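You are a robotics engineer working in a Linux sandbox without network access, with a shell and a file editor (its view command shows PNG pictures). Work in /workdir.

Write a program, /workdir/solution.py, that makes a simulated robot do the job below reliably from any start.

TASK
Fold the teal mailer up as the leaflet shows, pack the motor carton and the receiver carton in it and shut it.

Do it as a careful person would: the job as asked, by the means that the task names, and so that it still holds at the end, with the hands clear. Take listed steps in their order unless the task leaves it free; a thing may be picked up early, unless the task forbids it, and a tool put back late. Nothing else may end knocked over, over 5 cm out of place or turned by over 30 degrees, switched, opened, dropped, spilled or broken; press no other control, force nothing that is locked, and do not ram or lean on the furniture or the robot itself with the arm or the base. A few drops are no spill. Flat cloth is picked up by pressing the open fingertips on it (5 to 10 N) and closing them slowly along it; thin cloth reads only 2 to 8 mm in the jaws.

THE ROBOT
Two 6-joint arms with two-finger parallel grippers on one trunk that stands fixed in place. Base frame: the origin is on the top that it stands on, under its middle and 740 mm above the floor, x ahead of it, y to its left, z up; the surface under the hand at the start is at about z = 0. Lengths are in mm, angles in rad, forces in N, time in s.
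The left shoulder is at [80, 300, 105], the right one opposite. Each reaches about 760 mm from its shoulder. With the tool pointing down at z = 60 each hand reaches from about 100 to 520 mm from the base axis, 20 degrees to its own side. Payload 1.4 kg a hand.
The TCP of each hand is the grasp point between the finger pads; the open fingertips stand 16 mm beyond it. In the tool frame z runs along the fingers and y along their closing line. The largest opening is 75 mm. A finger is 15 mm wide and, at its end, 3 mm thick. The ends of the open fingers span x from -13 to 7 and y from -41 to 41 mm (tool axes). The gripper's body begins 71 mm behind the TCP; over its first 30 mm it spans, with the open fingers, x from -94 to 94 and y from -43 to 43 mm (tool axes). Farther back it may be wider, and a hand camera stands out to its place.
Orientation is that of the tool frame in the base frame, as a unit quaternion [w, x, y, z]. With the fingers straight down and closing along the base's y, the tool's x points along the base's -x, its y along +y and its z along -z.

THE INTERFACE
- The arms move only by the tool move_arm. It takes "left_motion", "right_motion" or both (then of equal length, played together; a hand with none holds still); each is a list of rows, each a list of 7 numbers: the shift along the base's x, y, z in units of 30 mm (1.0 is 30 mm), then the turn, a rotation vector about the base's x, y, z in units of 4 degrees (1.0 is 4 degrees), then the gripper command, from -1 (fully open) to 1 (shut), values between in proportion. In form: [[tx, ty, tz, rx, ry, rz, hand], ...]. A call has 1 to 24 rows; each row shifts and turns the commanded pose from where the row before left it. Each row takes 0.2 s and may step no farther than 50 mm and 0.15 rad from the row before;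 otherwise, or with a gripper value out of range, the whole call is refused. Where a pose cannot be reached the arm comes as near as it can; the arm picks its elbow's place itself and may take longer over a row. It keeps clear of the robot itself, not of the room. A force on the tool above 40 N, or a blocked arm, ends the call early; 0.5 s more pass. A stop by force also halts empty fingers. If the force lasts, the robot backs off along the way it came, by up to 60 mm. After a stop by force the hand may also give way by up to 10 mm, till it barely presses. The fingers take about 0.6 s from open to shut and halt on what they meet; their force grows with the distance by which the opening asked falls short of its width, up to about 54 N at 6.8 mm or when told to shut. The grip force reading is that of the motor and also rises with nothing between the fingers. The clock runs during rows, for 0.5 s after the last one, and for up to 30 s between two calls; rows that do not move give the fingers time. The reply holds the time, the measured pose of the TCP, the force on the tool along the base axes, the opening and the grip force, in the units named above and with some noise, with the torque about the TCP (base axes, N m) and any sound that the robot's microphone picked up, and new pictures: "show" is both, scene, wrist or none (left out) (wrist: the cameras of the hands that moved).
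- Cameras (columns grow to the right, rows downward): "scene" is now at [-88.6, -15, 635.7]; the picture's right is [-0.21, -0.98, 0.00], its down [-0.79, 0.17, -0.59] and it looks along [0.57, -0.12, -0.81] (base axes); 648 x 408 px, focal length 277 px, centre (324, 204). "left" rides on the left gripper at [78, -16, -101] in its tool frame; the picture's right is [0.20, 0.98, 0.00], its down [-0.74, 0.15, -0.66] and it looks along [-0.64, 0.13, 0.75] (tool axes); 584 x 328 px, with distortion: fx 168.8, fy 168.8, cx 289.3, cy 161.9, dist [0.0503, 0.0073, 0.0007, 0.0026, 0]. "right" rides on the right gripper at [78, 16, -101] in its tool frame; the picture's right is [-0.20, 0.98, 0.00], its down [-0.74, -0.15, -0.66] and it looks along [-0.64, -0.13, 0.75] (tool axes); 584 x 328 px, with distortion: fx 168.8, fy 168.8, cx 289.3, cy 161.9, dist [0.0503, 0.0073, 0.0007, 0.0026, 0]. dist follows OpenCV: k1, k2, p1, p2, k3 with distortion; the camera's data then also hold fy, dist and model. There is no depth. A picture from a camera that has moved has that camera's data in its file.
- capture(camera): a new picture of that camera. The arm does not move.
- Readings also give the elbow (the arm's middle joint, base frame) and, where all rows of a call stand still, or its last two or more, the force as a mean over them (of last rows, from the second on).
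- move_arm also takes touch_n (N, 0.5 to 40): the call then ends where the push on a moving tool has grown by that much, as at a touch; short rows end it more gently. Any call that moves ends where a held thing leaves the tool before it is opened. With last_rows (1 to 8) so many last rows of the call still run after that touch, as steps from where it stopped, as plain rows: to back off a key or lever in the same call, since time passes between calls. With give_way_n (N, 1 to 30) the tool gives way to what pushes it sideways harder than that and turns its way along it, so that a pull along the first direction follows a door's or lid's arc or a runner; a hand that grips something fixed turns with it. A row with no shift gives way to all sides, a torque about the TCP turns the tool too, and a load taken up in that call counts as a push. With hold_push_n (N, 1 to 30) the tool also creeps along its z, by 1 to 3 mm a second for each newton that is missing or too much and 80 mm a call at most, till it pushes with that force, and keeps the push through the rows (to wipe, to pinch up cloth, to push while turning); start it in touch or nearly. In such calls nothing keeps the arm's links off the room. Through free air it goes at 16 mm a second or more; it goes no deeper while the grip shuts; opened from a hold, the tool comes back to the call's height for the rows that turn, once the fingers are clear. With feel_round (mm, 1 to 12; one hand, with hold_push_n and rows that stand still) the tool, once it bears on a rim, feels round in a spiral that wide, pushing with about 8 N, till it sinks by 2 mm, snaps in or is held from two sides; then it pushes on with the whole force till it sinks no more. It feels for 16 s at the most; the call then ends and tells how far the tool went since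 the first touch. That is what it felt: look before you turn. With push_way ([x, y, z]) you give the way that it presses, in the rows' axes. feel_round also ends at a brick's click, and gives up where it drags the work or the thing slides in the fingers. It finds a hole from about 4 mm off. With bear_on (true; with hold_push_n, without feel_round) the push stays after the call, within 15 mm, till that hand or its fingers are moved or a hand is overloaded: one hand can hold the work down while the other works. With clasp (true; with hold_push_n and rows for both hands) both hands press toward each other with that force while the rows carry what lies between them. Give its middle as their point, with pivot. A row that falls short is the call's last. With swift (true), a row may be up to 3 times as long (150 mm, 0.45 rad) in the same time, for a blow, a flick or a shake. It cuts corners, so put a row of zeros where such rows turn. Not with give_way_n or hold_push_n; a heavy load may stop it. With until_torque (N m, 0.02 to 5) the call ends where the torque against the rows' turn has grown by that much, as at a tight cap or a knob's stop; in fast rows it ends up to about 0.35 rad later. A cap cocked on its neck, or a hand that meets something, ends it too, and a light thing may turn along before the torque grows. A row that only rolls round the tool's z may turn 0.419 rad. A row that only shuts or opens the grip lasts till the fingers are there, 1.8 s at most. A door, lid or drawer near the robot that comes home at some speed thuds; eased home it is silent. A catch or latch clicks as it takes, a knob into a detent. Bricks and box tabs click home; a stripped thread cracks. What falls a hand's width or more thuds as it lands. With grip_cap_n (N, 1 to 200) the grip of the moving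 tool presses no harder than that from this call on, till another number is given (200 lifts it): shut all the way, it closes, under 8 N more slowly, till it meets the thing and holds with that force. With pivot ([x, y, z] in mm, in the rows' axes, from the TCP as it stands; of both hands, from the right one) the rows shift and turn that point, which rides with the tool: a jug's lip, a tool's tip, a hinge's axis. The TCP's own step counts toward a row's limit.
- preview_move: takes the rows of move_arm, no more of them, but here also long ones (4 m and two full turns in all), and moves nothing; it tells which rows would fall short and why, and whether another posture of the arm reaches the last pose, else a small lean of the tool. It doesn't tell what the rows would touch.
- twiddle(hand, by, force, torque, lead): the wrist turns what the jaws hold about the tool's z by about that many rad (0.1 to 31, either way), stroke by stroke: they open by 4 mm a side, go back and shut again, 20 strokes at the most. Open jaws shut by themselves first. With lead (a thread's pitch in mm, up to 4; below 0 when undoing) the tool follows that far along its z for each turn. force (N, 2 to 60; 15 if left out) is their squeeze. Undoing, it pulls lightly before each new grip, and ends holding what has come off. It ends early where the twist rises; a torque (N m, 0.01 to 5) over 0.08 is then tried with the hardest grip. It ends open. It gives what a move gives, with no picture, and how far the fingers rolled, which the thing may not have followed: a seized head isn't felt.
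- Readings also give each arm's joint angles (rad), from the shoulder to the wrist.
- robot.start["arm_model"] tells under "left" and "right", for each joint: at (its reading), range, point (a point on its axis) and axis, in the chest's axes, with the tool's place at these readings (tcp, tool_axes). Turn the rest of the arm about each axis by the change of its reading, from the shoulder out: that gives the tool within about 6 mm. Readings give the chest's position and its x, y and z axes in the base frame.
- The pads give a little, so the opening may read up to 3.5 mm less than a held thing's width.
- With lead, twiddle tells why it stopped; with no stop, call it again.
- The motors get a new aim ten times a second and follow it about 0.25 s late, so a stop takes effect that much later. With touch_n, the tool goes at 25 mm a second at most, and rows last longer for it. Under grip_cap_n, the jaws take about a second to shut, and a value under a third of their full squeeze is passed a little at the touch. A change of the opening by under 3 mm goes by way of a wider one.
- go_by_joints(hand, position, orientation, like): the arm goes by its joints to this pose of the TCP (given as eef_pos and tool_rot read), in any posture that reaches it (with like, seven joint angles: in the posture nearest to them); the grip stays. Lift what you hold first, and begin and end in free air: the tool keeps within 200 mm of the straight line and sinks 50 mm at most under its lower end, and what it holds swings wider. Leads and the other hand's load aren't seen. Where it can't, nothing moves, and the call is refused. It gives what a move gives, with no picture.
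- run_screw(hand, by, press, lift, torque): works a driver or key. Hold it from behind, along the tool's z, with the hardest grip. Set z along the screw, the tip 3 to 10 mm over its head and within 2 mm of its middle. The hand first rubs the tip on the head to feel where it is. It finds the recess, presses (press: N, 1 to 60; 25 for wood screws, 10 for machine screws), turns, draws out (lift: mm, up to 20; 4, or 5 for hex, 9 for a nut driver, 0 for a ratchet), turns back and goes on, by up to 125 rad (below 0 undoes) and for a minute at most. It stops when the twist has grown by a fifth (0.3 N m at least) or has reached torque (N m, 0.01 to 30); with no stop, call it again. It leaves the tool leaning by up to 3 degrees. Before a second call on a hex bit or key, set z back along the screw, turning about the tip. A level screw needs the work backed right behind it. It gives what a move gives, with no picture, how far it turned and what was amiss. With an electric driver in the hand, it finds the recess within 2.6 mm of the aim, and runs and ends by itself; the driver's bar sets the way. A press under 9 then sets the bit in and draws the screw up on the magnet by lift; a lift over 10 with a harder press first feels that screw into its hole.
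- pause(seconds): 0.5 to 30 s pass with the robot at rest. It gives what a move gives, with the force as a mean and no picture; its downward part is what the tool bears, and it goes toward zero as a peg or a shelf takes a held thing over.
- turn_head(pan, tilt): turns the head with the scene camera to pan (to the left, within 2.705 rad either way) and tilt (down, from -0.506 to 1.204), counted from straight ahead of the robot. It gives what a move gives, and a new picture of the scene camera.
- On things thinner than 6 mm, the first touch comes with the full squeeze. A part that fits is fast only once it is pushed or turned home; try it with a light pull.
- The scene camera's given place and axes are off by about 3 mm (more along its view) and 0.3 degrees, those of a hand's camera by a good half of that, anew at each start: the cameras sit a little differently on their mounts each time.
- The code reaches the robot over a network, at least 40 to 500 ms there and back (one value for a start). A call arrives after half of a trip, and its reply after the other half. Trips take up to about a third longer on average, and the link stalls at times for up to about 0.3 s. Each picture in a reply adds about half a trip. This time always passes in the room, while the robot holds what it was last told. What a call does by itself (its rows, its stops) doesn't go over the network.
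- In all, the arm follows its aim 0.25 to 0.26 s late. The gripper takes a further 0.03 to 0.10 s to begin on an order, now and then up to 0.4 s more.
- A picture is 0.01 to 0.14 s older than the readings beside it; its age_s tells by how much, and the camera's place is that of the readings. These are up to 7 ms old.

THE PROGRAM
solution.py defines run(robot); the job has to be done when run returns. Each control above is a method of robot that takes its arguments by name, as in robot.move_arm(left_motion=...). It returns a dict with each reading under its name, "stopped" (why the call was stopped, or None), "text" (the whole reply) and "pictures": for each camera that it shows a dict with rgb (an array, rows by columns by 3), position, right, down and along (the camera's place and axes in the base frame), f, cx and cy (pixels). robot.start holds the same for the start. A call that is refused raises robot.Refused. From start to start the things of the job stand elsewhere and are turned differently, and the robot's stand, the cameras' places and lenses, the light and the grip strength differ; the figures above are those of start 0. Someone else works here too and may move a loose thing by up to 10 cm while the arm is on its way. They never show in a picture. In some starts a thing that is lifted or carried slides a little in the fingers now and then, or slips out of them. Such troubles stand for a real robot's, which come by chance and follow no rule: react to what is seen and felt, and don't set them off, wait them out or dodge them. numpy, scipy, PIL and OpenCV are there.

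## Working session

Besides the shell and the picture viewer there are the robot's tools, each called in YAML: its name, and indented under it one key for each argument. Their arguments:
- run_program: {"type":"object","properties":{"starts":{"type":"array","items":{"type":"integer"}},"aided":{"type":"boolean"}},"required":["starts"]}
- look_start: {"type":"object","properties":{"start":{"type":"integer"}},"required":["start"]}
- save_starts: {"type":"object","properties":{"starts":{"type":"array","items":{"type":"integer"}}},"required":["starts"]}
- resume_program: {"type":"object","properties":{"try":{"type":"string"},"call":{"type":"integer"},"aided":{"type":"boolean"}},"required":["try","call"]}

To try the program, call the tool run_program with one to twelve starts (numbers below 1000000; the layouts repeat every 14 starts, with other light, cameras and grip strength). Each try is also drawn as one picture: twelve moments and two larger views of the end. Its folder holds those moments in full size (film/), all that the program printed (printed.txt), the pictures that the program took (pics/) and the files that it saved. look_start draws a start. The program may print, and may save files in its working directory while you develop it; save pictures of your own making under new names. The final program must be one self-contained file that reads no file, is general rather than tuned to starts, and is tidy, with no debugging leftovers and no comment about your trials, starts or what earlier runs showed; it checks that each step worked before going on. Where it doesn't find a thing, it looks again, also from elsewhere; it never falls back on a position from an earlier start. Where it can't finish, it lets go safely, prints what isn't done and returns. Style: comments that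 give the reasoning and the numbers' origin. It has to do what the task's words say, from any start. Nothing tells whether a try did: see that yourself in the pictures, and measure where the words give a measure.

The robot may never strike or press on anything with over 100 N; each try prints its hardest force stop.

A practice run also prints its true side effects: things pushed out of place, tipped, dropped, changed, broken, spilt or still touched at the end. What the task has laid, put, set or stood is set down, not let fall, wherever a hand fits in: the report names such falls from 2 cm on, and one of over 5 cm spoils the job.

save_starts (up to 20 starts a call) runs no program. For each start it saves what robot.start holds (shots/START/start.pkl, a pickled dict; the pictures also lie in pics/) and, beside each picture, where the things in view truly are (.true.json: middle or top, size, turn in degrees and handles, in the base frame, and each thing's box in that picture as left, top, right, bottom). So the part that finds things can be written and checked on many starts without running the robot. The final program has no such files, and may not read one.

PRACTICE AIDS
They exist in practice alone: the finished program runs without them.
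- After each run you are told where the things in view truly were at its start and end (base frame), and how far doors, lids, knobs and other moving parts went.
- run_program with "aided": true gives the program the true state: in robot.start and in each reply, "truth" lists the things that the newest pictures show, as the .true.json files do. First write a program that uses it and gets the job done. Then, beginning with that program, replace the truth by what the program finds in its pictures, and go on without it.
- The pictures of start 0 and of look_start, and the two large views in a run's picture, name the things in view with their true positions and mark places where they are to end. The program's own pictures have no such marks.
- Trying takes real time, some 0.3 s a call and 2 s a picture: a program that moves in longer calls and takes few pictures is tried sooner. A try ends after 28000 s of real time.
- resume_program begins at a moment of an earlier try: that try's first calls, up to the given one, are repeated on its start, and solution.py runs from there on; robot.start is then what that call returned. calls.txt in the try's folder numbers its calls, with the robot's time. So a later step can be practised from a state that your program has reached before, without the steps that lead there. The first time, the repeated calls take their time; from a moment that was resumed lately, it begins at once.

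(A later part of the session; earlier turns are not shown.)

```bash
cd /workdir; for r in 039 040 041 042 043 044 045 046 047; do echo "--- $r"; cut -c1-200 runs/${r}_start6/log.txt | head -22;  done; echo; sed -n '70,125p' runs/048_start6/log.txt | cut -c1-200
```

```text
--- 039
#103 t258.9 r [-11.8  77.6  33.8] err [ 0.1 -0.4  0.8] F [ 0.   0.  -0.5] w 15.6
     [248.  13.   9.] tilt 1 back=64 front=82 Rbe=89 Rfe=89 Rin=90 Rout=89 Rtop=79 
cap5 [89.0, 79.2, 90.1, 64.3, 82.4] 15.6
#104 t260.7 r [-11.4  79.   30.2] err [ 0.6 -1.   2.2] F [ 0.2 -0.  -6.2] w 15.6
     [248.  13.   9.] tilt 0 Rin=92 Rtop=77 
down5 [89.9, 77.0, 92.3, 64.3, 82.4] 15.6
#105 t262.5 r [-11.7  79.4  28.8] err [ 0.3 -0.6  0.8] F [  0.    0.  -10.3] w 16.0
     [248.  13.   9.] tilt 0  
down10 [89.9, 77.0, 92.3, 64.3, 82.4] 16.0
#106 t264.9 r [-13.7  80.9  19.3] err [-3.   2.8 -8.7] F [-0.7  0.5 -9.4] w 13.3
     [247.  11.   9.] tilt 0 Rin=105 Rtop=70 
down15 [90.4, 70.1, 104.6, 64.2, 82.4] 13.3
#107 t267.3 r [-15.5  83.5   5.2] err [-14.4  14.9 -22.8] F [-1.2  0.6 -6.3] w 9.2
     [239.   0.   9.] tilt 0 Rin=109 
down20 [90.4, 70.8, 109.3, 64.2, 82.3] 9.2
#108 t269.5 r [-15.2  81.2   7.3] err [ 1.1 -1.1  2.1] F [ 0.3 -0.  -1.5] w 8.8
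     [240.  -1.   9.] tilt 3  
free [89.9, 69.6, 110.5, 64.2, 82.3] 8.8
#109 t272.0 r [-15.8  74.5   7.4] err [ 0.9 -1.6  2.2] F [ 0.3  0.1 -1.5] w 21.8
     [240.  -7.  10.] tilt 0 Lfe=79 Rin=99 
open22 [89.0, 68.7, 99.3, 62.8, 82.3] 21.8
--- 040
#103 t258.3 r [-13.8  80.5  30.1] err [ 2.6 -2.3 10.1] F [ 1.  -0.9 -9.5] w 8.5
     [249.  17.   9.] tilt 0 back=64 front=82 Rbe=90 Rfe=90 Rin=114 Rout=90 Rtop=66 
sq [90.1, 66.3, 113.7, 64.3, 82.4] 8.5
#104 t261.1 r [ 5.2 68.6 86.6] err [-3.4  3.  -3.4] F [-0.1 -0.1  1.5] w 29.9
     [210.  -7.  11.] tilt 34 back=62 Lout=2 Rin=86 Rout=88 
up [87.8, 65.3, 85.5, 62.0, 82.1] 29.9
--- 041
start [89.7, 72.5, 106.5, 64.2, 82.4] 0.0
#110 t268.5 r [-1.  79.1 83.1] err [-1.   4.1 -1.9] F [ 1.5 -4.7 -0.7] w 0.0
     [249.  17.   9.] tilt 0 back=64 front=82 Rbe=89 Rfe=89 Rin=106 Rout=90 Rtop=72 
  TEXT ['heard: click']
#111 t270.5 r [ 0.3 74.6 65.9] err [ 0.3  2.6 -0.1] F [ 1.1 -3.6 -0.8] w 0.0
     [249.  17.   9.] tilt 0 Rin=98 Rtop=81 
above [89.9, 81.3, 97.9, 64.2, 82.4] 0.0
#112 t272.1 r [ 0.2 74.  65.1] err [0.2 2.  2.1] F [ 1.3 -3.6 -3. ] w 0.0
     [249.  17.   9.] tilt 0  
press2 [90.4, 81.3, 97.9, 64.2, 82.4] 0.0
#113 t273.7 r [ 0.2 74.6 64.3] err [0.2 2.6 1.3] F [ 1.4 -4.  -4.8] w 0.0
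press4 [90.5, 81.3, 97.9, 64.2, 82.4] 0.0
#114 t275.3 r [ 0.4 74.5 63.5] err [0.4 2.5 0.5] F [ 1.  -3.  -7.3] w 0.0
     [249.  17.   9.] tilt 0 Rtop=83 
press7 [90.5, 82.9, 96.4, 64.2, 82.4] 0.0
#115 t276.9 r [ 0.4 74.7 63. ] err [0.4 2.7 0. ] F [  0.9  -3.1 -10.5] w 0.0
     [249.  17.   9.] tilt 0 Rin=95 
press10 [90.6, 84.0, 95.3, 64.2, 82.4] 0.0
#116 t278.5 r [ 0.  74.7 62.1] err [ 0.   2.7 -0.9] F [  0.8  -2.9 -14.3] w 0.0
     [249.  17.   9.] tilt 0 Rin=94 Rtop=86 
press14 [90.5, 85.7, 93.6, 64.2, 82.5] 0.0
#117 t280.1 r [-0.8 75.3 60.5] err [-0.8  3.3 -2.5] F [  0.6  -2.7 -18.2] w 0.0
--- 042
start [88.8, 77.9, 87.8, 64.3, 82.4] 18.4
#103 t258.3 r [-12.4  77.3  34.1] err [ 1.4 -1.8  2.1] F [-0.1  0.3 -0.9] w 15.3
     [247.  13.   9.] tilt 1 back=64 front=82 Rbe=89 Rfe=89 Rin=91 Rout=89 Rtop=78 
cap10 [89.3, 78.3, 91.0, 64.3, 82.4] 15.3
#104 t259.9 r [-13.8  77.6  30.2] err [ 0.  -1.5  0.2] F [-0.1  0.4 -7.7] w 15.3
     [247.  13.   9.] tilt 0 Rin=94 Rtop=76 
down8 [90.4, 75.5, 93.9, 64.3, 82.4] 15.3
#105 t261.3 r [-14.1  77.9  29.9] err [-0.2 -1.3 -0.1] F [ -0.1   0.3 -11.6] w 15.3
     [247.  13.   9.] tilt 0  
down12 [90.4, 75.4, 94.1, 64.3, 82.4] 15.3
#106 t262.7 r [-14.5  77.9  29.5] err [-0.6 -1.3 -0.5] F [ -0.1   0.4 -15.3] w 15.3
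down16 [90.4, 75.4, 94.2, 64.3, 82.4] 15.3
#107 t264.1 r [-15.1  78.3  28.4] err [-1.3 -0.8 -1.6] F [ -0.2   0.4 -18.6] w 15.3
down20 [90.4, 75.4, 94.2, 64.3, 82.4] 15.3
#108 t266.0 r [-16.8  80.4  23.1] err [-3.   1.2 -6.9] F [ -0.7   0.8 -19.4] w 16.0
     [247.  13.   9.] tilt 0 Rin=96 
down24 [90.3, 74.6, 95.6, 64.3, 82.4] 16.0
#109 t267.9 r [-17.   81.3   4.6] err [-14.9  12.5 -25.4] F [ -2.    1.7 -12.1] w 14.6
     [237.   1.   9.] tilt 0 Rfe=91 Rin=107 Rtop=69 
down28 [90.5, 68.8, 106.7, 64.2, 82.3] 14.6
#110 t270.5 r [-14.8  80.6   5.8] err [ 2.2 -0.7  1.2] F [-0.3 -0.  -0.5] w 9.2
     [237.   1.   9.] tilt 0 Rin=108 Rtop=72 
--- 043
start [88.8, 77.9, 87.8, 64.3, 82.4] 18.4
#103 t258.1 r [-11.9  80.5  32.2] err [0.7 0.1 0.2] F [ 0.  -0.1  0.1] w 8.8
     [247.  14.   8.] tilt 1 back=64 front=82 Rbe=90 Rfe=90 Rin=109 Rout=90 Rtop=71 
cap30 [90.2, 70.8, 109.3, 64.2, 82.4] 8.8
#104 t259.7 r [-12.9  80.4  30.7] err [-0.3  0.  -0.3] F [-0.2  0.1 -3.7] w 8.8
     [247.  14.   8.] tilt 0  
cap8 [90.3, 70.9, 109.3, 64.2, 82.4] 8.8
#105 t261.3 r [-13.1  80.7  30.2] err [-0.5  0.3 -0.8] F [-0.2  0.1 -9.3] w 8.8
down10 31 [90.3, 70.9, 109.3, 64.2, 82.4] 8.8
#106 t262.7 r [-13.6  81.1  29.9] err [-1.   0.7  0.9] F [  0.1  -0.1 -14.6] w 8.8
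down14 29 [90.3, 70.9, 109.2, 64.2, 82.4] 8.8
#107 t264.3 r [-13.3  81.7  29.4] err [-0.7  1.3  5.4] F [  0.7  -0.6 -18.6] w 8.8
down15 24 [90.3, 70.9, 109.2, 64.2, 82.4] 8.8
#108 t265.9 r [-14.3  83.1  27.7] err [-1.7  2.7  8.7] F [  1.3  -1.1 -21.1] w 8.8
down15 19 [90.3, 70.9, 109.2, 64.2, 82.4] 8.8
#109 t267.4 r [-15.   83.4  25.1] err [-2.4  3.  11.1] F [  1.7  -1.3 -23. ] w 8.8
down15 14 [90.3, 71.2, 108.9, 64.2, 82.4] 8.8
#110 t269.0 r [-15.   83.3  24.6] err [-2.4  2.9 15.6] F [  2.4  -1.8 -26.1] w 8.8
down15 9 [90.3, 71.9, 108.2, 64.2, 82.4] 8.8
#111 t271.0 r [-12.  82.  31.] err [ 4.4 -1.   6.4] F [ 0.3 -0.7 -3.8] w 8.8
     [247.  14.   9.] tilt 0 Rin=108 Rtop=72 
free [90.0, 72.5, 107.7, 64.2, 82.4] 8.8
--- 044
start [88.8, 77.9, 87.8, 64.3, 82.4] 18.4
#103 t257.9 r [-13.3  80.5  31.2] err [ 2.2 -2.5  3.2] F [ 0.  -0.1 -1.8] w 8.5
     [248.  17.   9.] tilt 0 back=64 front=82 Rbe=89 Rfe=90 Rin=109 Rout=90 Rtop=71 
full [89.9, 70.9, 109.2, 64.2, 82.4] 8.5
#104 t259.5 r [-13.3  79.8  31.1] err [ 2.1 -2.2  3.1] F [-0.  -0.1 -1.8] w 12.9
     [248.  16.   9.] tilt 0 Rin=102 
w13 [89.4, 72.3, 101.7, 64.1, 82.4] 12.9
#105 t261.7 r [-13.9  80.5  30.3] err [ 1.6 -2.4  2.3] F [-0.   0.  -1.2] w 8.5
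     [248.  17.   9.] tilt 0 Rin=111 
cap6 [90.0, 69.4, 110.7, 64.1, 82.4] 8.5
#106 t263.3 r [-14.1  81.5  29.8] err [ 1.4 -1.5  2.8] F [ 0.2 -0.2 -9.6] w 8.5
     [248.  17.   9.] tilt 0  
down8 27 [90.0, 69.4, 110.6, 64.1, 82.4] 8.5
#107 t264.6 r [-14.2  81.7  29.4] err [ 1.2 -1.2  5.4] F [  0.6  -0.5 -14.4] w 8.5
down11 24 [90.0, 69.5, 110.6, 64.1, 82.4] 8.5
#108 t266.2 r [-14.2  81.8  29.2] err [ 1.3 -1.2  9.2] F [  1.1  -1.  -17. ] w 8.5
down11 20 [90.0, 69.5, 110.5, 64.1, 82.4] 8.5
#109 t267.8 r [-15.1  82.1  28.2] err [ 0.3 -0.9 12.2] F [  1.6  -1.2 -19.3] w 8.5
down11 16 [90.0, 69.6, 110.4, 64.1, 82.4] 8.5
#110 t269.4 r [-15.6  83.3  27. ] err [-0.1  0.3 15. ] F [  2.1  -1.7 -21.4] w 8.5
down11 12 [90.0, 69.7, 110.3, 64.1, 82.4] 8.5
#111 t271.2 r [-13.   80.7  31.9] err [ 1.3 -0.7  4.9] F [ 0.3 -0.4 -3.1] w 8.5
--- 045
start [88.8, 77.9, 87.8, 64.3, 82.4] 18.4 1.0
  TEXT ['stopped in row 4 (right hand): the held thing left the tool; the commanded pose is now the measured one']
#104 t259.6 r [-13.3  80.3  30.9] err [ 1.2 -2.8  2.9] F [ 0.1  0.1 -1.5] w 9.2
     [247.  17.   9.] tilt 0 back=64 front=82 Rbe=89 Rfe=90 Rin=110 Rout=90 Rtop=70 
9.6 [89.9, 70.2, 109.9, 64.2, 82.4] 9.2 4.4
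#105 t261.0 r [-13.6  81.1  28.1] err [ 1.1 -3.   3.1] F [ 0.2  0.1 -5.6] w 9.5
     [247.  18.   9.] tilt 0 Rin=101 Rtop=80 
down4 25 [89.6, 79.7, 100.6, 64.2, 82.4] 9.5 5.3
  TEXT ['heard: click']
#106 t262.6 r [-13.9  81.6  22.5] err [ 0.9 -3.5  2.5] F [ 0.1  0.2 -7.1] w 9.5
     [247.  19.   9.] tilt 0 Rin=98 Rtop=82 
down6 20 [89.6, 82.0, 98.4, 64.2, 82.4] 9.5 5.3
#107 t264.2 r [-13.4  81.3  16. ] err [ 1.4 -3.8  1. ] F [-0.2  0.5 -5.9] w 9.5
     [247.  19.   9.] tilt 0  
down6 15 [89.6, 82.6, 97.8, 64.2, 82.4] 9.5 4.9
#108 t265.8 r [-13.5  81.   11.3] err [ 1.3 -4.   1.3] F [-0.2  0.5 -6.2] w 9.2
down6 10 [89.6, 82.9, 97.5, 64.2, 82.4] 9.2 5.2
#109 t267.4 r [-13.5  80.8  11.9] err [-1.  -0.4  0.6] F [ 0.2 -0.  -0.3] w 9.2
     [246.  19.   9.] tilt 0  
free [89.9, 82.9, 97.5, 64.2, 82.4] 9.2 5.5
#110 t269.4 r [-13.7  80.4  11.9] err [-1.2 -0.8  0.6] F [ 0.2  0.  -0.2] w 24.1
open [89.5, 82.1, 97.1, 64.2, 82.4] 24.1 0.0
--- 046
  TEXT ['stopped in row 4 (right hand): the held thing left the tool; the commanded pose is now the measured one']
#104 t259.6 r [-13.3  80.3  30.9] err [ 1.2 -2.8  2.9] F [ 0.1  0.1 -1.5] w 9.2
     [247.  17.   9.] tilt 0 back=64 front=82 Rbe=89 Rfe=90 Rin=110 Rout=90 Rtop=70 
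  TEXT ['heard: click']
#105 t262.4 r [-13.3  81.6  13.7] err [ 1.5 -3.5  1.7] F [-0.   0.3 -6.5] w 9.5
     [247.  19.   9.] tilt 0 Rin=97 Rtop=83 
#106 t264.0 r [-13.   81.   14.3] err [ 1.8 -4.1  2.3] F [-0.1  0.3 -0.9] w 9.2
     [247.  19.   9.] tilt 0  
#107 t266.9 r [-26.   80.7  77.8] err [-1.2 -0.3 -2.2] F [ 0.1 -0.   1.2] w 30.3
#108 t270.8 r [-2.3 79.2 64.4] err [-2.5  1.3  0.4] F [  0.2  -0.3 -16.2] w 0.0
     [247.  19.   9.] tilt 0 Rin=94 Rtop=85 
#109 t273.1 r [-1.1 78.3 88.3] err [-1.3  0.3 -1.7] F [0.2 0.  0.7] w 0.0
     [247.  19.   9.] tilt 0  
#110 t275.2 r [-73.2 268.9 108.5] err [ 1.3  3.3 -1.5] F [-0.3 -1.1 -1.2] w 0.0
     [247.  19.   9.] tilt 0 Lbe=74 Lfe=79 
     [247.  19.   9.] tilt 0  
#112 t280.0 r [-57.7  49.8  36.2] err [-4.1  1.8  0. ] F [ 0.6 -0.2 -1.5] w 36.0
#113 t281.8 r [-54.   50.4  35.2] err [-3.4  1.9 -1. ] F [ 0.1 -0.1 -0.6] w 2.4
     [244.  19.   9.] tilt 0  
#114 t284.6 r [-52.1  51.4  33.5] err [-3.   3.5 -2.7] F [ 0.2  0.1 -9.6] w 2.4
     [245. -68. -13.] tilt 0  
#116 t287.5 r [-51.2  51.3  63. ] err [-1.3  1.1 -1.2] F [0.1 0.2 0.2] w 2.4
--- 047
#145 t354.1 l [-19.  76.  28.] err [-4. -2. -0.] F [ 0.6  0.3 -0.2] w 36.0
     [249. -68. -14.] tilt 0 back=64 front=82 Lbe=89 Lfe=89 Lin=108 Lout=90 Ltop=70 Rbe=89 Rout=90 Rtop=84 
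  TEXT ['stopped in row 4 (left hand): the held thing left the tool; the commanded pose is now the measured one']
#147 t358.1 l [-18.1  78.3  28. ] err [-1.1 -1.2 -0. ] F [ 0.2  0.3 -0. ] w 9.2
     [251. -68. -14.] tilt 0 Lin=110 
  TEXT ['heard: click']
#148 t360.9 l [-18.2  79.2  12.9] err [-1.1 -1.3  0.9] F [ 0.   0.4 -8.6] w 9.2
     [251. -69. -14.] tilt 0 Lin=98 Ltop=82 
grip 6.4
#149 t362.5 l [-17.8  79.   13.4] err [-0.7 -1.5  1.4] F [ 0.2  0.3 -0.8] w 9.2
     [251. -69. -14.] tilt 0  
#150 t364.9 l [-27.8  79.4  79.3] err [-0.6  0.5 -0.7] F [ 0.1 -0.   0.2] w 30.3
#151 t367.1 l [-104.   265.8  110. ] err [-0.3 -1.  -0. ] F [0.4 0.9 1.6] w 0.0
     [251. -69. -14.] tilt 0 Rfe=89 Rin=95 
#152 t370.5 r [-57.   46.5  36.9] err [-3.4 -1.5  0.7] F [ 0.9 -0.6 -2. ] w 36.0
     [251. -69. -14.] tilt 0  
#153 t372.4 r [-53.8  46.6  36.4] err [-2.3 -1.9  0.2] F [ 0.6 -0.2 -1.3] w 2.4
     [249. -68. -14.] tilt 0  
#154 t374.6 r [-53.4  47.4  36.2] err [-1.7  0.3 -0. ] F [ 0.5 -0.3 -2.9] w 2.4
     [231. -52.   7.] tilt 0  
#156 t377.7 r [-56.   47.6  96.5] err [-1.4  0.7  0.3] F [ 0.4 -0.2 -0.8] w 35.4
     [233. -51.   8.] tilt 0  

#87 t220.6 l [ -1.  213.6 109.7] err [-1.5 -0.9 -0.3] F [0.8 0.8 2. ] w 0.0
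#88 t223.5 r [-6.6 75.8 28.8] err [ 5.7 -8.4  7.3] F [ 0.4  0.7 -2.3] w 21.4
     [248.   2.   9.] tilt 0 Rin=84 
     [248.   2.   9.] tilt 0 Rin=90 
  TEXT ['stopped in row 2 (right hand): the held thing left the tool; the commanded pose is now the measured one']
#91 t227.2 r [-5.2 81.6 28.9] err [ 1.2 -1.4  0.9] F [-0.1  0.2  0. ] w 9.2
     [247.  -3.   9.] tilt 1 Rin=109 
#92 t230.0 r [-8.6 81.4  8. ] err [-3.5  1.3 -4. ] F [-0.4  0.5 -5.7] w 9.2
     [246.  -6.   9.] tilt 0 Rin=106 
grip 4.2
#93 t231.7 r [-7.5 81.1  8.7] err [-2.5  0.9 -3.3] F [-0.4  0.4  2.3] w 9.2
     [246.  -6.   9.] tilt 0  
#94 t233.5 r [-5.8 79.9 27.8] err [-0.8 -0.3 -0.2] F [0.1 0.2 0.5] w 15.3
#95 t235.2 r [-7.3 80.1 28.1] err [-1.2 -0.9  0.1] F [ 0.4  0.2 -0.2] w 8.8
     [247.  -5.   9.] tilt 0  
#96 t238.0 r [-8.2 82.4 25.3] err [-1.9  0.4 13.3] F [  4.4  -1.7 -18.6] w 8.8
     [247.  -4.   9.] tilt 0  
grip 30.8
#97 t239.7 r [-6.8 81.9 26.5] err [-0.5 -0.  14.5] F [  4.3  -1.6 -10.9] w 8.8
#98 t241.8 r [-5.4 80.8 29.8] err [-0.2 -0.3  1.8] F [ 0.4 -0.  -1.3] w 14.6
     [246.  -5.   9.] tilt 0  
#99 t243.5 r [-4.7 81.  30.4] err [ 0.4 -0.1  2.4] F [ 0.4 -0.1 -1.3] w 9.9
#100 t246.3 r [-10.8  81.3   5.8] err [-11.2   9.4  -6.2] F [ 0.6 -0.3 -6.1] w 9.9
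     [242. -15.   9.] tilt 0  
grip 2.2
#101 t247.9 r [-10.9  80.9   7.6] err [-5.4  3.9 -4.4] F [-0.1  0.2  2.6] w 9.9
     [247.  -9.   9.] tilt 0  
#102 t249.7 r [-8.4 79.3 28. ] err [-1.9  2.4 -0. ] F [0.1 0.1 0.4] w 14.6
     [248.  -9.   9.] tilt 0  
#103 t252.0 r [-18.   81.   78.8] err [-1.5  0.2 -1.2] F [-0.   0.2  0.5] w 29.6
#104 t255.6 r [-9.4 81.9 61.9] err [-2.6  2.4 -2.1] F [  0.1  -0.1 -15.7] w 0.0
     [249.  -7.   9.] tilt 0 Rin=99 
  TEXT ['heard: click']
#105 t257.8 r [-6.3 80.1 87.8] err [ 0.5  0.6 -2.2] F [-0.6  0.6  1.5] w 0.0
     [249.  -7.   9.] tilt 0  
#106 t259.8 r [-71.8 241.6 110.9] err [0.6 1.9 0.9] F [-0.2 -1.2 -3.4] w 0.0
     [249.  -7.   9.] tilt 0 Rtop=80 
#108 t264.5 r [-53.8  47.7  35.1] err [ 0.7 -0.3 -0.9] F [-0.3  0.3  1. ] w 36.0
     [249.  -7.   9.] tilt 0  
#109 t266.3 r [-53.5  47.   34.4] err [ 0.8 -0.  -1.6] F [-0.4  0.4  1.4] w 2.4
     [249.  -8.   9.] tilt 0  
  TEXT ["right hand out of reach, approached as far as the arm can: row 7 (row 7: the arm would meet the robot's body; short by 4.0 mm and 0.017 rad)"]
GIVEUP a pose was out of reach
```

```bash
cd /workdir; grep -l "top=" runs/04[7-9]_start6/log.txt runs/05*_start6/log.txt; for r in 049 050; do echo "--- $r"; cut -c1-170 runs/${r}_start6/log.txt | grep -n -B9 -A12 "top=" | head -90;  done; tail -5 runs/049_start6/solution.py runs/050_start6/solution.py
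```

```text
runs/047_start6/log.txt
runs/048_start6/log.txt
runs/049_start6/log.txt
runs/050_start6/log.txt
runs/051_start6/log.txt
runs/052_start6/log.txt
runs/053_start6/log.txt
runs/054_start6/log.txt
runs/055_start6/log.txt
runs/056_start6/log.txt
runs/057_start6/log.txt
runs/058_start6/log.txt
runs/059_start6/log.txt
--- 049
9-     [247.  -6.   9.] tilt 0  
10-#81 t204.7 l [-51.4  44.4  62.4] err [-1.1  0.  -1.7] F [0.1 0.2 0.8] w 2.4
11-#81 t204.7 r [-13.  244.2  30.2] err [-1.2 -0.6  0.2] F [-0.  -0.  -0.2] w 0.0
12-     [248.  -1.   9.] tilt 9 back=81 front=72 Rout=3 
13-#82 t207.3 r [-12.4 207.8   2.3] err [-0.7  6.9 -1.7] F [ 0.1 -5.8 -3.1] w 0.0
14-     [247.   5.   9.] tilt 9 Rout=5 
15-     [247.   5.   9.] tilt 9  
16-#84 t210.4 l [-53.1  51.1  34.1] err [-3.  14.9 -2. ] F [  0.8  -1.3 -14.6] w 2.4
17-#84 t210.4 r [-16.1 208.2   8.5] err [-0.4  5.1 -3.4] F [ 0.3 -3.  -0.8] w 0.0
18:     [247.   8.  10.] tilt 0 front=80 Rin=3 Rout=3 Rtop=3 
19-#85 t215.1 r [-13.9 102.7 109.5] err [0.1 1.3 1.3] F [ 1.3 -2.5 -0.2] w 0.0
20:     [247.   8.  10.] tilt 0 Rbe=86 Rfe=86 Rin=7 Rout=76 Rtop=8 
21-     [247.   8.  10.] tilt 0  
22-#87 t218.9 r [-13.5 115.6  78.5] err [ 0.7  2.  -0.2] F [ 2.  -4.2 -1.5] w 75.1
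23:     [247.   8.  10.] tilt 0 Rbe=88 Rfe=88 Rin=4 Rout=83 Rtop=4 
24-#88 t222.2 r [-10.7  74.6  62.9] err [ 1.4 -1.   7.1] F [ 4.1 -8.1 -7.7] w 68.3
25:     [247.   8.   9.] tilt 0 Rbe=93 Rfe=93 Rin=12 Rout=91 Rtop=45 
26-     [247.   8.   9.] tilt 0  
27-#90 t225.8 r [-4.6 65.4 45.9] err [  7.6 -10.8  11.1] F [ 0.7  0.2 -3. ] w 49.6
28:     [247.   8.   9.] tilt 0 Rbe=90 Rfe=90 Rin=40 Rtop=71 
29-     [247.   8.   9.] tilt 0  
30-#92 t229.2 l [-49.2  38.1  97. ] err [1.4 1.8 0.9] F [-0.  -0.5 -0.8] w 36.4
31-     [247.   7.   9.] tilt 0  
32-#93 t232.1 l [ -0.2 208.4 108.5] err [-1.2 -2.  -1.5] F [1.1 1.6 4. ] w 0.0
33-#94 t234.9 r [-6.6 76.2 25.4] err [ 4.8 -6.1  3.9] F [-0.4  0.8 -0.8] w 18.4
34-     [246.   0.  10.] tilt 0 Rin=97 
35-     [246.   0.  10.] tilt 0  
36-#96 t237.4 r [-5.9 82.  26.5] err [-1.6 -0.3 -1.5] F [-0.2  0.4  0.7] w 9.2
37-     [245.  -4.   9.] tilt 0 Rin=110 
38-#97 t240.1 r [-7.7 81.7  6.6] err [-6.   3.1 -5.4] F [-0.3  0.4 -5.4] w 9.5
39-     [243.  -8.   9.] tilt 0 Rin=108 
40-grip 4.7
41-#98 t241.7 r [-7.7 81.3  7.1] err [-5.   2.8 -4.9] F [-0.2  0.4  3. ] w 9.2
42-     [244.  -8.   9.] tilt 0  
43-#99 t248.6 r [-6.7 77.5 26.6] err [-3.1  0.2 -1.4] F [0.5 0.2 0.5] w 15.0
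44:     [245.  -9.   9.] tilt 13 Rtop=67 
45-#100 t250.4 r [-7.  80.4 26.7] err [-3.   0.1 -1.3] F [0.5 0.2 0.5] w 8.8
46:     [245.  -6.   9.] tilt 12 Rin=111 Rtop=69 
47-#101 t253.3 r [-12.   81.8   7.7] err [-9.1  4.2 -4.3] F [ 0.8  0.2 -6.9] w 8.8
48-     [243.  -9.  10.] tilt 0  
49-grip 15.4
50-#102 t254.9 r [-10.9  81.8   8.8] err [-6.8  3.3 -3.2] F [0.8 0.1 1.1] w 8.8
51-     [244.  -8.  10.] tilt 0  
52-#103 t256.6 r [-9.4 78.8 27.4] err [-3.5  1.7 -0.6] F [0.7 0.  0. ] w 15.0
53:     [246.  -9.  10.] tilt 12 Rin=108 Rtop=66 
54-#104 t258.9 r [-9.4 79.9 27.4] err [-3.3  1.8 -0.6] F [ 0.7 -0.   0. ] w 13.3
55-     [246.  -8.  10.] tilt 12 Rin=110 
56-#105 t261.7 r [-14.   82.1   6.4] err [-12.7   8.3  -5.6] F [ 1.3 -0.3 -7. ] w 9.5
57-     [242. -13.  10.] tilt 0 Rin=112 
58-grip 5.6
59-#106 t263.3 r [-12.2  81.1   8. ] err [-7.5  2.9 -4. ] F [0.8 0.2 1.3] w 9.2
60-     [246.  -8.   9.] tilt 1  
61-#107 t265.0 r [-9.8 78.8 26.7] err [-3.2  0.9 -1.3] F [0.4 0.2 0.8] w 15.3
62:     [248.  -8.   9.] tilt 10 Rin=109 Rtop=65 
63-#108 t268.4 r [-7.4 68.2 77.5] err [-1.4  1.4 -2.5] F [-0.2 -0.   1.5] w 29.6
64:     [235. -24.  13.] tilt 19 back=80 Rin=101 Rout=89 Rtop=58 
65-#109 t272.4 r [-9.2 81.9 34.4] err [-30.2  25.3 -29.6] F [-0.9  0.4 -4.9] w 8.2
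66:     [225. -33.   9.] tilt 20 lid=-0 Rin=115 Rtop=65 
67-#110 t274.7 r [-8.3 83.1 87.1] err [-2.4  4.3 -2.9] F [ 0.1 -0.4  0.3] w 8.2
68-     [248.  -7.   9.] tilt 16  
69-#111 t276.9 r [ -5.9  81.7 108. ] err [-1.3  5.4 -2. ] F [ 0.5 -1.9 -2.3] w 8.2
70-     [ 182. -186.   29.] tilt 34  
71-  TEXT ["right hand out of reach, approached as far as the arm can: row 17 (row 17: the arm would meet the robot's body; short by 8.0 mm and 0.0 rad)", 'the right upper a
72-GIVEUP stopped in row 17 (right hand): the arm was blocked (upper arm on something outside); the commanded pose is now the measured one
--- 050
91-     [253. -73. -14.] tilt 0 back=84 front=90 Lwing=2 lid=1 
92-     [253. -73. -14.] tilt 0  
93-#99 t262.3 r [-49.2  52.8  40.8] err [-0.   4.5 -2.2] F [-0.2 -0.4  0.1] w 2.0
94-#99 t262.3 l [-10.2 245.5  30.3] err [-2.  -1.1  0.3] F [0.3 0.6 0.3] w 0.0
95-     [255. -75. -13.] tilt 8 Rout=5 
96-#100 t264.6 l [-11.1 194.    2.2] err [-2.1  0.3 -2.8] F [-0.1  0.2  0.5] w 0.0
97-     [255. -75. -13.] tilt 8  
98-#102 t267.5 r [-49.6  49.4  31.9] err [-0.7  5.5 -4.6] F [-0.4  0.3 -9.1] w 2.0
99-#102 t267.5 l [-10.8 193.7  12.3] err [-2.   1.2 -3.3] F [ 0.1 -0.7  0.1] w 0.0
100:     [255. -74. -13.] tilt 0 back=82 Lin=5 Lout=8 Ltop=5 Rout=1 
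101-#103 t272.3 l [-12.8  82.6 109.9] err [-0.6  0.9 -0.4] F [ 0.7 -2.7 -0.9] w 0.0
102:     [255. -74. -14.] tilt 0 Lout=86 Ltop=7 
103-     [255. -74. -14.] tilt 0  
104-#105 t276.2 l [-10.2 100.5  79. ] err [-0.2  0.4  0.3] F [ 0.2 -0.5 -0.1] w 75.1
105:     [255. -74. -14.] tilt 0 Lout=89 Ltop=4 
106-#106 t279.5 l [-8.2 61.6 57.1] err [ 1.8 -0.1  1.4] F [ 0.8 -1.8 -2. ] w 68.0
107:     [255. -74. -14.] tilt 0 Lin=11 Ltop=59 
108-     [255. -74. -14.] tilt 0  
109-#108 t283.1 l [-6.5 59.3 41.2] err [ 3.5 -3.1  6.4] F [ 0.6 -0.5 -2.3] w 49.6
110:     [255. -74. -14.] tilt 0 Lin=24 Ltop=88 
111-     [255. -74. -14.] tilt 0  
112-#110 t286.5 r [-47.2  45.9  95.7] err [ 0.9  1.2 -0.8] F [-0.2  0.   0.3] w 36.0
113-     [255. -74. -14.] tilt 0 front=84 
114-#111 t289.2 r [  5.6 185.4 108.2] err [ 0.6  0.1 -1.8] F [-0.   0.3  0.8] w 0.0
115-     [255. -74. -14.] tilt 0  
116-#112 t292.0 l [-4.8 72.9 30.5] err [  5.6 -11.5   9. ] F [ 0.3  1.1 -2.3] w 19.0
117:     [255. -82. -13.] tilt 0 Lbe=89 Lin=72 Ltop=91 
118-     [255. -82. -13.] tilt 0  
119-#114 t294.9 l [-2.1 76.7 35.5] err [  4.6 -12.1   7.5] F [ 0.4  1.5 -1.1] w 13.3
120:     [255. -83. -13.] tilt 1 Lin=97 Ltop=75 
121-#115 t297.8 l [-3.4 79.3 30.3] err [ 3.2 -9.6 18.3] F [  2.8  -0.3 -15.7] w 9.9
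122:     [255. -83. -13.] tilt 1 Lin=107 Ltop=70 
123-grip 16.1
124-#116 t299.4 l [-3.2 78.7 30.9] err [  3.4 -10.1  18.9] F [ 2.9 -0.1 -8.1] w 9.9
125-     [255. -83. -13.] tilt 1  
126-#117 t301.0 l [-8.6 78.7 24.6] err [-3.8 -0.6 -3.4] F [0.2 0.6 1.8] w 15.0
127-     [254. -73. -14.] tilt 0  
128-#118 t302.8 l [-9.1 78.4 25.7] err [-3.4 -0.6 -2.3] F [0.3 0.6 1.3] w 9.2
129-     [255. -73. -14.] tilt 0 Lin=110 
130-  TEXT ['heard: click']
131-#119 t305.6 l [-8.6 79.4 12. ] err [-3.8  0.1 -0. ] F [ 0.5  0.3 -8.4] w 9.2
132:     [254. -73. -14.] tilt 0 Lin=99 Ltop=81 
133-grip 6.6
134-#120 t307.2 l [-7.8 78.6 12.3] err [-2.3  0.5  0.3] F [ 0.5  0.1 -0. ] w 9.2
135-     [255. -72. -14.] tilt 0  
136-#121 t309.6 l [-14.4  80.8  78.2] err [ 1.1  2.2 -1.8] F [-0.5 -0.2  1.4] w 30.3
137-#122 t312.0 l [-108.1  270.6  105.2] err [ 0.2  1.8 -4.8] F [-0.3  0.1  1.6] w 0.0
138-#124 t316.7 l [-52.5  49.1  36.1] err [ 0.5  1.1 -0.2] F [-0.3 -0.1  0.3] w 36.0
139-#125 t318.4 l [-50.9  48.3  35.5] err [ 0.9  1.1 -0.8] F [-0.4  0.1  0.7] w 2.4
140-     [254. -71. -14.] tilt 0  
141-#126 t321.1 l [-47.1  50.3  35.2] err [ 1.4  0.3 -1.3] F [-0.8  0.7 -8.6] w 2.4
142-     [253. -11.   7.] tilt 1 front=88 
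143-     [253. -11.   7.] tilt 1  
144-#128 t325.7 r [99.5 83.1 98.7] err [-1.2 -0.9 -2.2] F [-0.8  1.2  0.2] w 0.0
--
149-     [252. -10.   7.] tilt 2 lid=1 Rwing=1 
150-     [252. -10.   7.] tilt 2  
151-#133 t335.4 l [-45.2  52.7  39.8] err [-0.6  3.9 -3.2] F [-0.1  0.1  1.1] w 2.4
152-#133 t335.4 r [-13.8 252.2  30.5] err [-1.7  1.1  0.5] F [-0.1 -1.9 -1.4] w 0.0
153-     [249.  -4.   8.] tilt 7  
154-#134 t337.7 r [-15.5 201.2   6.6] err [-4.1  2.   1.6] F [ 0.3 -4.2 -3.2] w 0.0
155-     [249.  -3.   8.] tilt 7  
156-#136 t340.7 l [-46.6  49.1  34.7] err [ 1.3  7.3 -1.8] F [ -0.7  -0.2 -11.9] w 2.4
157-#136 t340.7 r [-17.8 202.7  11.3] err [-3.4  3.2 -4.2] F [-0.  -3.5 -1.4] w 0.0
158:     [252.  -2.   8.] tilt 1 Rin=3 Rout=6 Rtop=3 
159-#137 t345.3 r [-12.6 127.1 100.8] err [16.3 20.  -9.5] F [  0.4 -10.4  -0.1] w 0.0
160:     [256.  19.  13.] tilt 0 front=88 Rin=7 Rout=61 Rtop=9 
161-     [256.  19.  13.] tilt 0  
162-#139 t349.6 r [ -7.  108.3  76.9] err [ 0.7  0.8 -1.9] F [-0.2 -0.1 -0. ] w 75.1
163:     [254.  26.  12.] tilt 0 Rin=3 Rout=87 Rtop=4 
164-#140 t353.0 r [-6.7 67.1 59.6] err [ 1.5 -1.1  3.9] F [-0.4  0.5 -0.2] w 68.0
165:     [254.  25.  12.] tilt 0 Rin=12 Rout=90 Rtop=56 
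166-     [254.  25.  12.] tilt 0  
167-#142 t356.5 r [-4.6 62.5 41.5] err [ 3.6 -6.3  6.7] F [ 0.4  0.4 -1.7] w 49.3
168:     [254.  25.  12.] tilt 0 Rtop=99 
169-     [254.  25.  12.] tilt 0  
170-#144 t360.1 l [-48.4  22.1  94.1] err [ 4.   3.1 -2.4] F [-0.9 -0.1  1. ] w 36.4
171-     [254.  25.  12.] tilt 0 lid=-2 
172-#145 t362.9 l [ -0.7 195.5 107.3] err [-2.1  1.5 -2.7] F [0.5 0.4 2.4] w 0.0
173-     [254.  25.  12.] tilt 0 Rbe=92 
174-#146 t366.3 r [-4.7 75.3 32.9] err [  7.1 -15.2  11.4] F [ 0.9  1.6 -3.7] w 20.4
175-     [253.  33.  14.] tilt 0 Rin=60 
176-     [254.  33.  14.] tilt 0  
177-#148 t368.8 r [-3.2 77.1 35.3] err [  6.4 -15.6   7.3] F [-0.2  2.4 -1. ] w 18.7
178:     [255.  32.  14.] tilt 1 Rbe=89 Rin=66 Rtop=96 
179-#149 t371.6 r [-4.8 78.2 30.9] err [  4.7 -14.5  18.9] F [  4.1  -0.  -17.1] w 18.4
180:     [255.  32.  14.] tilt 0 Rin=69 Rtop=94 
181-grip 39.1
182-#150 t373.2 r [-3.5 77.9 32.5] err [  6.  -14.9  20.5] F [ 3.9  0.4 -9.7] w 18.4
183-     [255.  32.  14.] tilt 0  tail: option used in invalid context -- 5
```

```bash
cd /workdir; for r in 050 051; do echo "--- $r"; awk '/def side\(s,h/{p=1} /^CREASE=/{p=0} p' runs/${r}_start6/solution.py | cut -c1-220; tail -n 6 runs/${r}_start6/solution.py | cut -c1-200; done; sed -n '183,215p' runs/050_start6/log.txt | cut -c1-170; echo ---051;  head -n 60 runs/051_start6/log.txt | cut -c1-170
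```

```text
--- 050
    def side(s,h,u=-10,pitch=26):
        H=s.H; o=OTHER[h]; f=s.f(h); g,a=s.grip
        up=s.grip_way(g,a,0); T=turn_deg(g.axes[:,0],8*SIGN[h]); c=g.point((0,83,0)); up=Way(c+T@(up.tip-c)+[0,0,2],T@up.R,0,(0,0,0))
        H.go({o:up,h:f.way((u,245,30),(180,55,0),0)},step=25)
        H.go({h:[f.way((u,232,5),(180,55,0),0),f.way((u,192,5),(180,55,0),0)]},step=14); H.look()
        def A(b,F=0): return f.way(fold((u,192,-4-20*sind(max(35-b,0))),outer=b),(180,ramp(b,[30,90],[55,60]),ramp(b,[10,60],[0,pitch])),0,spin(outer=b)@[0,0,F])
        H.go({o:[s.grip_way(g,a,0),s.grip_way(g,a,0,0,12)],h:A(14)},step=12,rest=1)
        H.go({h:[A(b,1) for b in np.linspace(14,94,9)]},step=18,rest=1); H.look(); f=s.f(h)
        def N(t,w=None):
            p=fold((u,193,-.5),inner=max(t-90,min(t/2,7)),top=t-max(t-90,min(t/2,7)),outer=90)
            roll=ramp(t,[45,70,90,120,150,170],[60,47,35,20,6,0])
            if w is None: w=min(OPEN,(85.5-p[1])/cosd(roll)) if t>45 else OPEN
            return f.way(p,(180,roll,pitch),w,finger=(0,-1,1))
        H.go({h:[N(5,w) for w in np.linspace(0,75,11)]},step=12)
        H.go({h:[N(t) for t in (15,30,45,60,72)]},step=10,rest=1); H.look()
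        H.go({h:[N(t) for t in (84,96,108,120)]},step=6,rest=1); H.look()
        s.let_go(o); s.park([o])
        H.go({h:[N(t) for t in (130,140,150,160,170)]},step=5,rest=1); H.look()
        s.seat(h,f,u,pitch)
    def seat(s,h,f,u,pitch):
        H=s.H; P=(180,0,pitch); u=u+4
        for w in(9.1,8.7,9.5):
            H.go({h:f.way((u,80,28),P,w)},step=5,rest=2); t=H.reading.get('text','')
            H.go({h:[f.way((u,80,26),P,w,(0,0,-6)),f.way((u,80,12),P,w,(0,0,-8))]},step=2.5,rest=1); t+=H.reading.get('text',''); log('grip',H.reading.get(h+'_grip_force'))
            H.go({h:Way(force=(0,0,0))},rest=1); v=f.local(H.tip(h))[1]
            if 'click' in t or H.sim: break
            H.go({h:[Way(width=15),f.way((u,80,28),P,15)]},step=8)
        else: raise GiveUp('no click')
        H.go({h:[Way(width=30),Way(width=30),f.way((u-10,v,80),P,30)]},step=20)
        s.park([h]); H.look()
def test():
    S=Sim(place=HOME,edge=400,angles=dict(front=84)); H=DevHands(S); J=Job(H)
    try:
        J.park(); walls(J)
    except GiveUp as e: log('GIVEUP',e)
    S.film(np.linspace(J.t0+2,J.t0+54,12),[(150,30)],c=(280,-40,110),sc=0.8)
--- 051
    def side(s,h,u=-10,pitch=26):
        H=s.H; o=OTHER[h]; f=s.f(h); g,a=s.grip
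        up=s.grip_way(g,a,0); T=turn_deg(g.axes[:,0],8*SIGN[h]); c=g.point((0,83,0)); up=Way(c+T@(up.tip-c)+[0,0,2],T@up.R,0,(0,0,0))
        H.go({o:up,h:f.way((u,232,40),(180,48,0),0)},step=25)
        H.go({h:[f.way((u,228,7),(180,48,0),0),f.way((u,194,6),(180,48,0),0)]},step=14); H.look()
        def A(b,F=0): return f.way(fold((u,194,-4-17*sind(max(42-b,0))),outer=b),(180,ramp(b,[15,90],[48,60]),ramp(b,[10,60],[0,pitch])),0,spin(outer=b)@[0,0,F])
        H.go({o:[s.grip_way(g,a,0),s.grip_way(g,a,0,0,12)],h:A(14)},step=12,rest=1)
        H.go({h:[A(b,1) for b in np.linspace(14,94,9)]},step=18,rest=1); H.look(); f=s.f(h)
        def N(t,w=None,F=0):
            p=fold((u,198,-.5),inner=max(t-90,min(t/2,7)),top=t-max(t-90,min(t/2,7)),outer=90)
            roll=ramp(t,[30,45,70,90,120,150,170],[60,56,42,33,20,6,0])
            if w is None: w=min(OPEN,(85.5-p[1])/cosd(roll)) if t>45 else OPEN
            return f.way(p,(180,roll,pitch),w,(0,0,-F),finger=(0,-1,1))
        H.go({h:[N(5,w) for w in np.linspace(0,75,11)]},step=12)
        H.go({h:[N(t,F=2.2*sind(t)) for t in (15,30,45,60,72,84,96,108,120)]},step=8,rest=1); H.look()
        s.let_go(o); s.park([o])
        H.go({h:[N(t,F=F) for t,F in ((130,3),(140,4),(150,5),(155,5))]},step=5,rest=2); H.look()
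        s.seat(h,s.f(h),u,pitch)
    def seat(s,h,f,u,pitch):
        H=s.H; P=(180,0,pitch)
        for w in(9.1,8.7,9.5):
            H.go({h:f.way((u,80,17),P,w,(0,0,0))},step=3,rest=2); t=H.reading.get('text',''); log('grip',H.reading.get(h+'_grip_force'))
            H.go({h:[f.way((u,80,15),P,w,(0,0,-6)),f.way((u,80,7),P,w,(0,0,-8))]},step=2.5,rest=1); t+=H.reading.get('text',''); log('grip',H.reading.get(h+'_grip_force'))
            H.go({h:Way(force=(0,0,0))},rest=1); v=f.local(H.tip(h))[1]
            if 'click' in t or H.sim: break
            H.go({h:[Way(width=15),f.way((u,80,24),P,15)]},step=8)
        else: raise GiveUp('no click')
        H.go({h:[Way(width=30),Way(width=30),f.way((u-10,v,80),P,30)]},step=20)
        s.park([h]); H.look()
def test():
    S=Sim(place=HOME,edge=400,angles=dict(front=84)); H=DevHands(S); J=Job(H)
    try:
        J.park(); walls(J)
    except GiveUp as e: log('GIVEUP',e)
    S.film(np.linspace(J.t0+2,J.t0+54,12),[(150,30)],c=(280,-40,110),sc=0.8)
     [255.  32.  14.] tilt 0  
#151 t374.8 r [-3.4 78.  35.2] err [  5.9 -13.8   7.2] F [-0.1  2.3 -0.8] w 18.4
     [255.  31.  14.] tilt 1 Rin=71 Rtop=92 
#152 t376.6 r [-4.  78.  35.3] err [  6.3 -13.5   7.3] F [-0.2  2.3 -0.7] w 17.3
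     [256.  31.  14.] tilt 1 Rin=75 Rtop=90 
#153 t379.4 r [-5.5 78.7 30.4] err [  3.8 -13.1  18.4] F [  4.   -0.1 -17.1] w 16.7
     [255.  31.  14.] tilt 0 Rin=79 Rtop=87 
grip 50.4
#154 t381.0 r [-4.1 78.2 32.5] err [  5.3 -13.6  20.5] F [ 4.1  0.3 -9.9] w 16.3
     [255.  31.  14.] tilt 0  
#155 t382.6 r [-3.2 77.9 35.8] err [ 2.  -9.7  7.8] F [ 1.2  1.4 -2.8] w 17.0
     [252.  26.  14.] tilt 1  
#156 t384.2 r [-4.6 78.4 37. ] err [  3.  -10.7   9. ] F [ 1.2  1.4 -3.3] w 15.0
     [254.  28.  14.] tilt 1 Rin=88 Rtop=80 
#157 t387.5 r [-5.2 80.1 29.9] err [ 1.5 -9.2 17.9] F [  4.5  -0.6 -18. ] w 13.6
     [253.  28.  14.] tilt 0 Rin=96 Rtop=75 
grip 27.4
#158 t389.1 r [-4.4 78.6 33. ] err [  2.3 -10.7  21. ] F [  5.   -0.4 -12.1] w 13.6
     [253.  28.  14.] tilt 0  
#159 t390.7 r [-8.5 77.1 23.2] err [-4.1 -3.5 -4.8] F [-0.1  1.2  2.8] w 14.3
     [253.  19.  14.] tilt 3 Rin=103 Rtop=72 
GIVEUP no click
---051
     [252. -10.   7.] tilt 2 back=91 front=91 Lbe=89 Lfe=89 Lin=99 Lout=90 Ltop=80 
#133 t335.4 l [-45.1  52.6  39.9] err [-0.5  3.8 -3.1] F [-0.1  0.   1.1] w 2.4
#133 t335.4 r [-13.1 239.8  39.9] err [-1.2  1.6 -0.1] F [-0.4 -2.5 -2.4] w 0.0
     [249.  -4.   8.] tilt 7 Rfe=89 
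#134 t337.6 r [-14.7 203.4   2.9] err [-3.3  2.2 -3.1] F [ 0.1 -1.7 -0.5] w 0.0
     [249.  -3.   8.] tilt 7  
#136 t340.5 l [-47.   48.6  34.9] err [ 0.8  6.8 -1.6] F [ -0.5  -0.3 -12. ] w 2.4
#136 t340.5 r [-16.3 204.4  11.1] err [-1.8  2.8 -4.1] F [ 0.  -1.4 -0.1] w 0.0
     [252.  -2.   8.] tilt 1 Rin=3 Rout=6 Rtop=4 
#137 t345.2 r [-12.3 128.2 102.3] err [ 16.7  20.3 -10. ] F [  0.3 -10.3   0. ] w 0.0
     [256.  20.  13.] tilt 0 front=88 Rbe=93 Rin=8 Rwing=2 Rout=61 Rtop=9 
     [256.  20.  13.] tilt 0  
#139 t349.6 r [-13.6 119.3  81.9] err [ 0.8  0.9 -1.8] F [-0.4  0.   0.2] w 74.8
     [254.  39.  14.] tilt 0 Rin=4 Rout=81 Rtop=5 
#140 t353.9 r [-10.8  73.1  34.4] err [ 1.3 -5.1  2.8] F [-0.1  1.1 -1.9] w 53.7
     [254.  38.  13.] tilt 0 Rin=36 Rout=90 Rtop=91 
     [254.  38.  13.] tilt 0  
#142 t357.4 l [-50.7  12.4  94. ] err [ 3.8  3.2 -2.5] F [-0.8 -0.2  1. ] w 36.4
     [254.  36.  13.] tilt 0 back=83 
#143 t360.2 l [  0.1 184.9 107.8] err [-2.2  1.7 -2.2] F [0.3 0.  1.1] w 0.0
     [254.  36.  13.] tilt 0  
#144 t363.1 r [-16.7  70.4   8.6] err [ -9.1   3.4 -11. ] F [-0.8  1.   0.6] w 30.3
     [252.  16.  15.] tilt 0 Rbe=90 Rin=68 
     [252.  16.  15.] tilt 0  
  TEXT ['stopped in row 5 (right hand): the held thing left the tool; the commanded pose is now the measured one']
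#147 t367.2 r [-16.2  80.8  12.4] err [-5.   0.1 -4.6] F [0.3 0.3 1.9] w 9.2
     [253.  17.  15.] tilt 1 Rin=109 Rtop=71 
grip 8.6
  TEXT ['heard: click']
#148 t369.7 r [-16.2  80.8   6.2] err [-9.   3.2 -0.8] F [  2.   -0.4 -10.5] w 9.2
     [250.  13.  15.] tilt 0 Rin=100 Rtop=80 
grip 9.2
#149 t371.3 r [-15.9  81.4   8.2] err [ 0.5 -1.2  1.2] F [ 0.5 -0.1 -0.8] w 9.2
     [256.  20.  16.] tilt 2  
#150 t373.7 r [-22.7  83.6  79.7] err [ 1.5  0.7 -0.3] F [-0.2 -0.2  1. ] w 30.3
     [255.  21.  15.] tilt 0  
#151 t375.9 r [-111.3  255.6  108.7] err [-1.3 -0.6 -1.3] F [0.2 0.6 1.7] w 0.0
```

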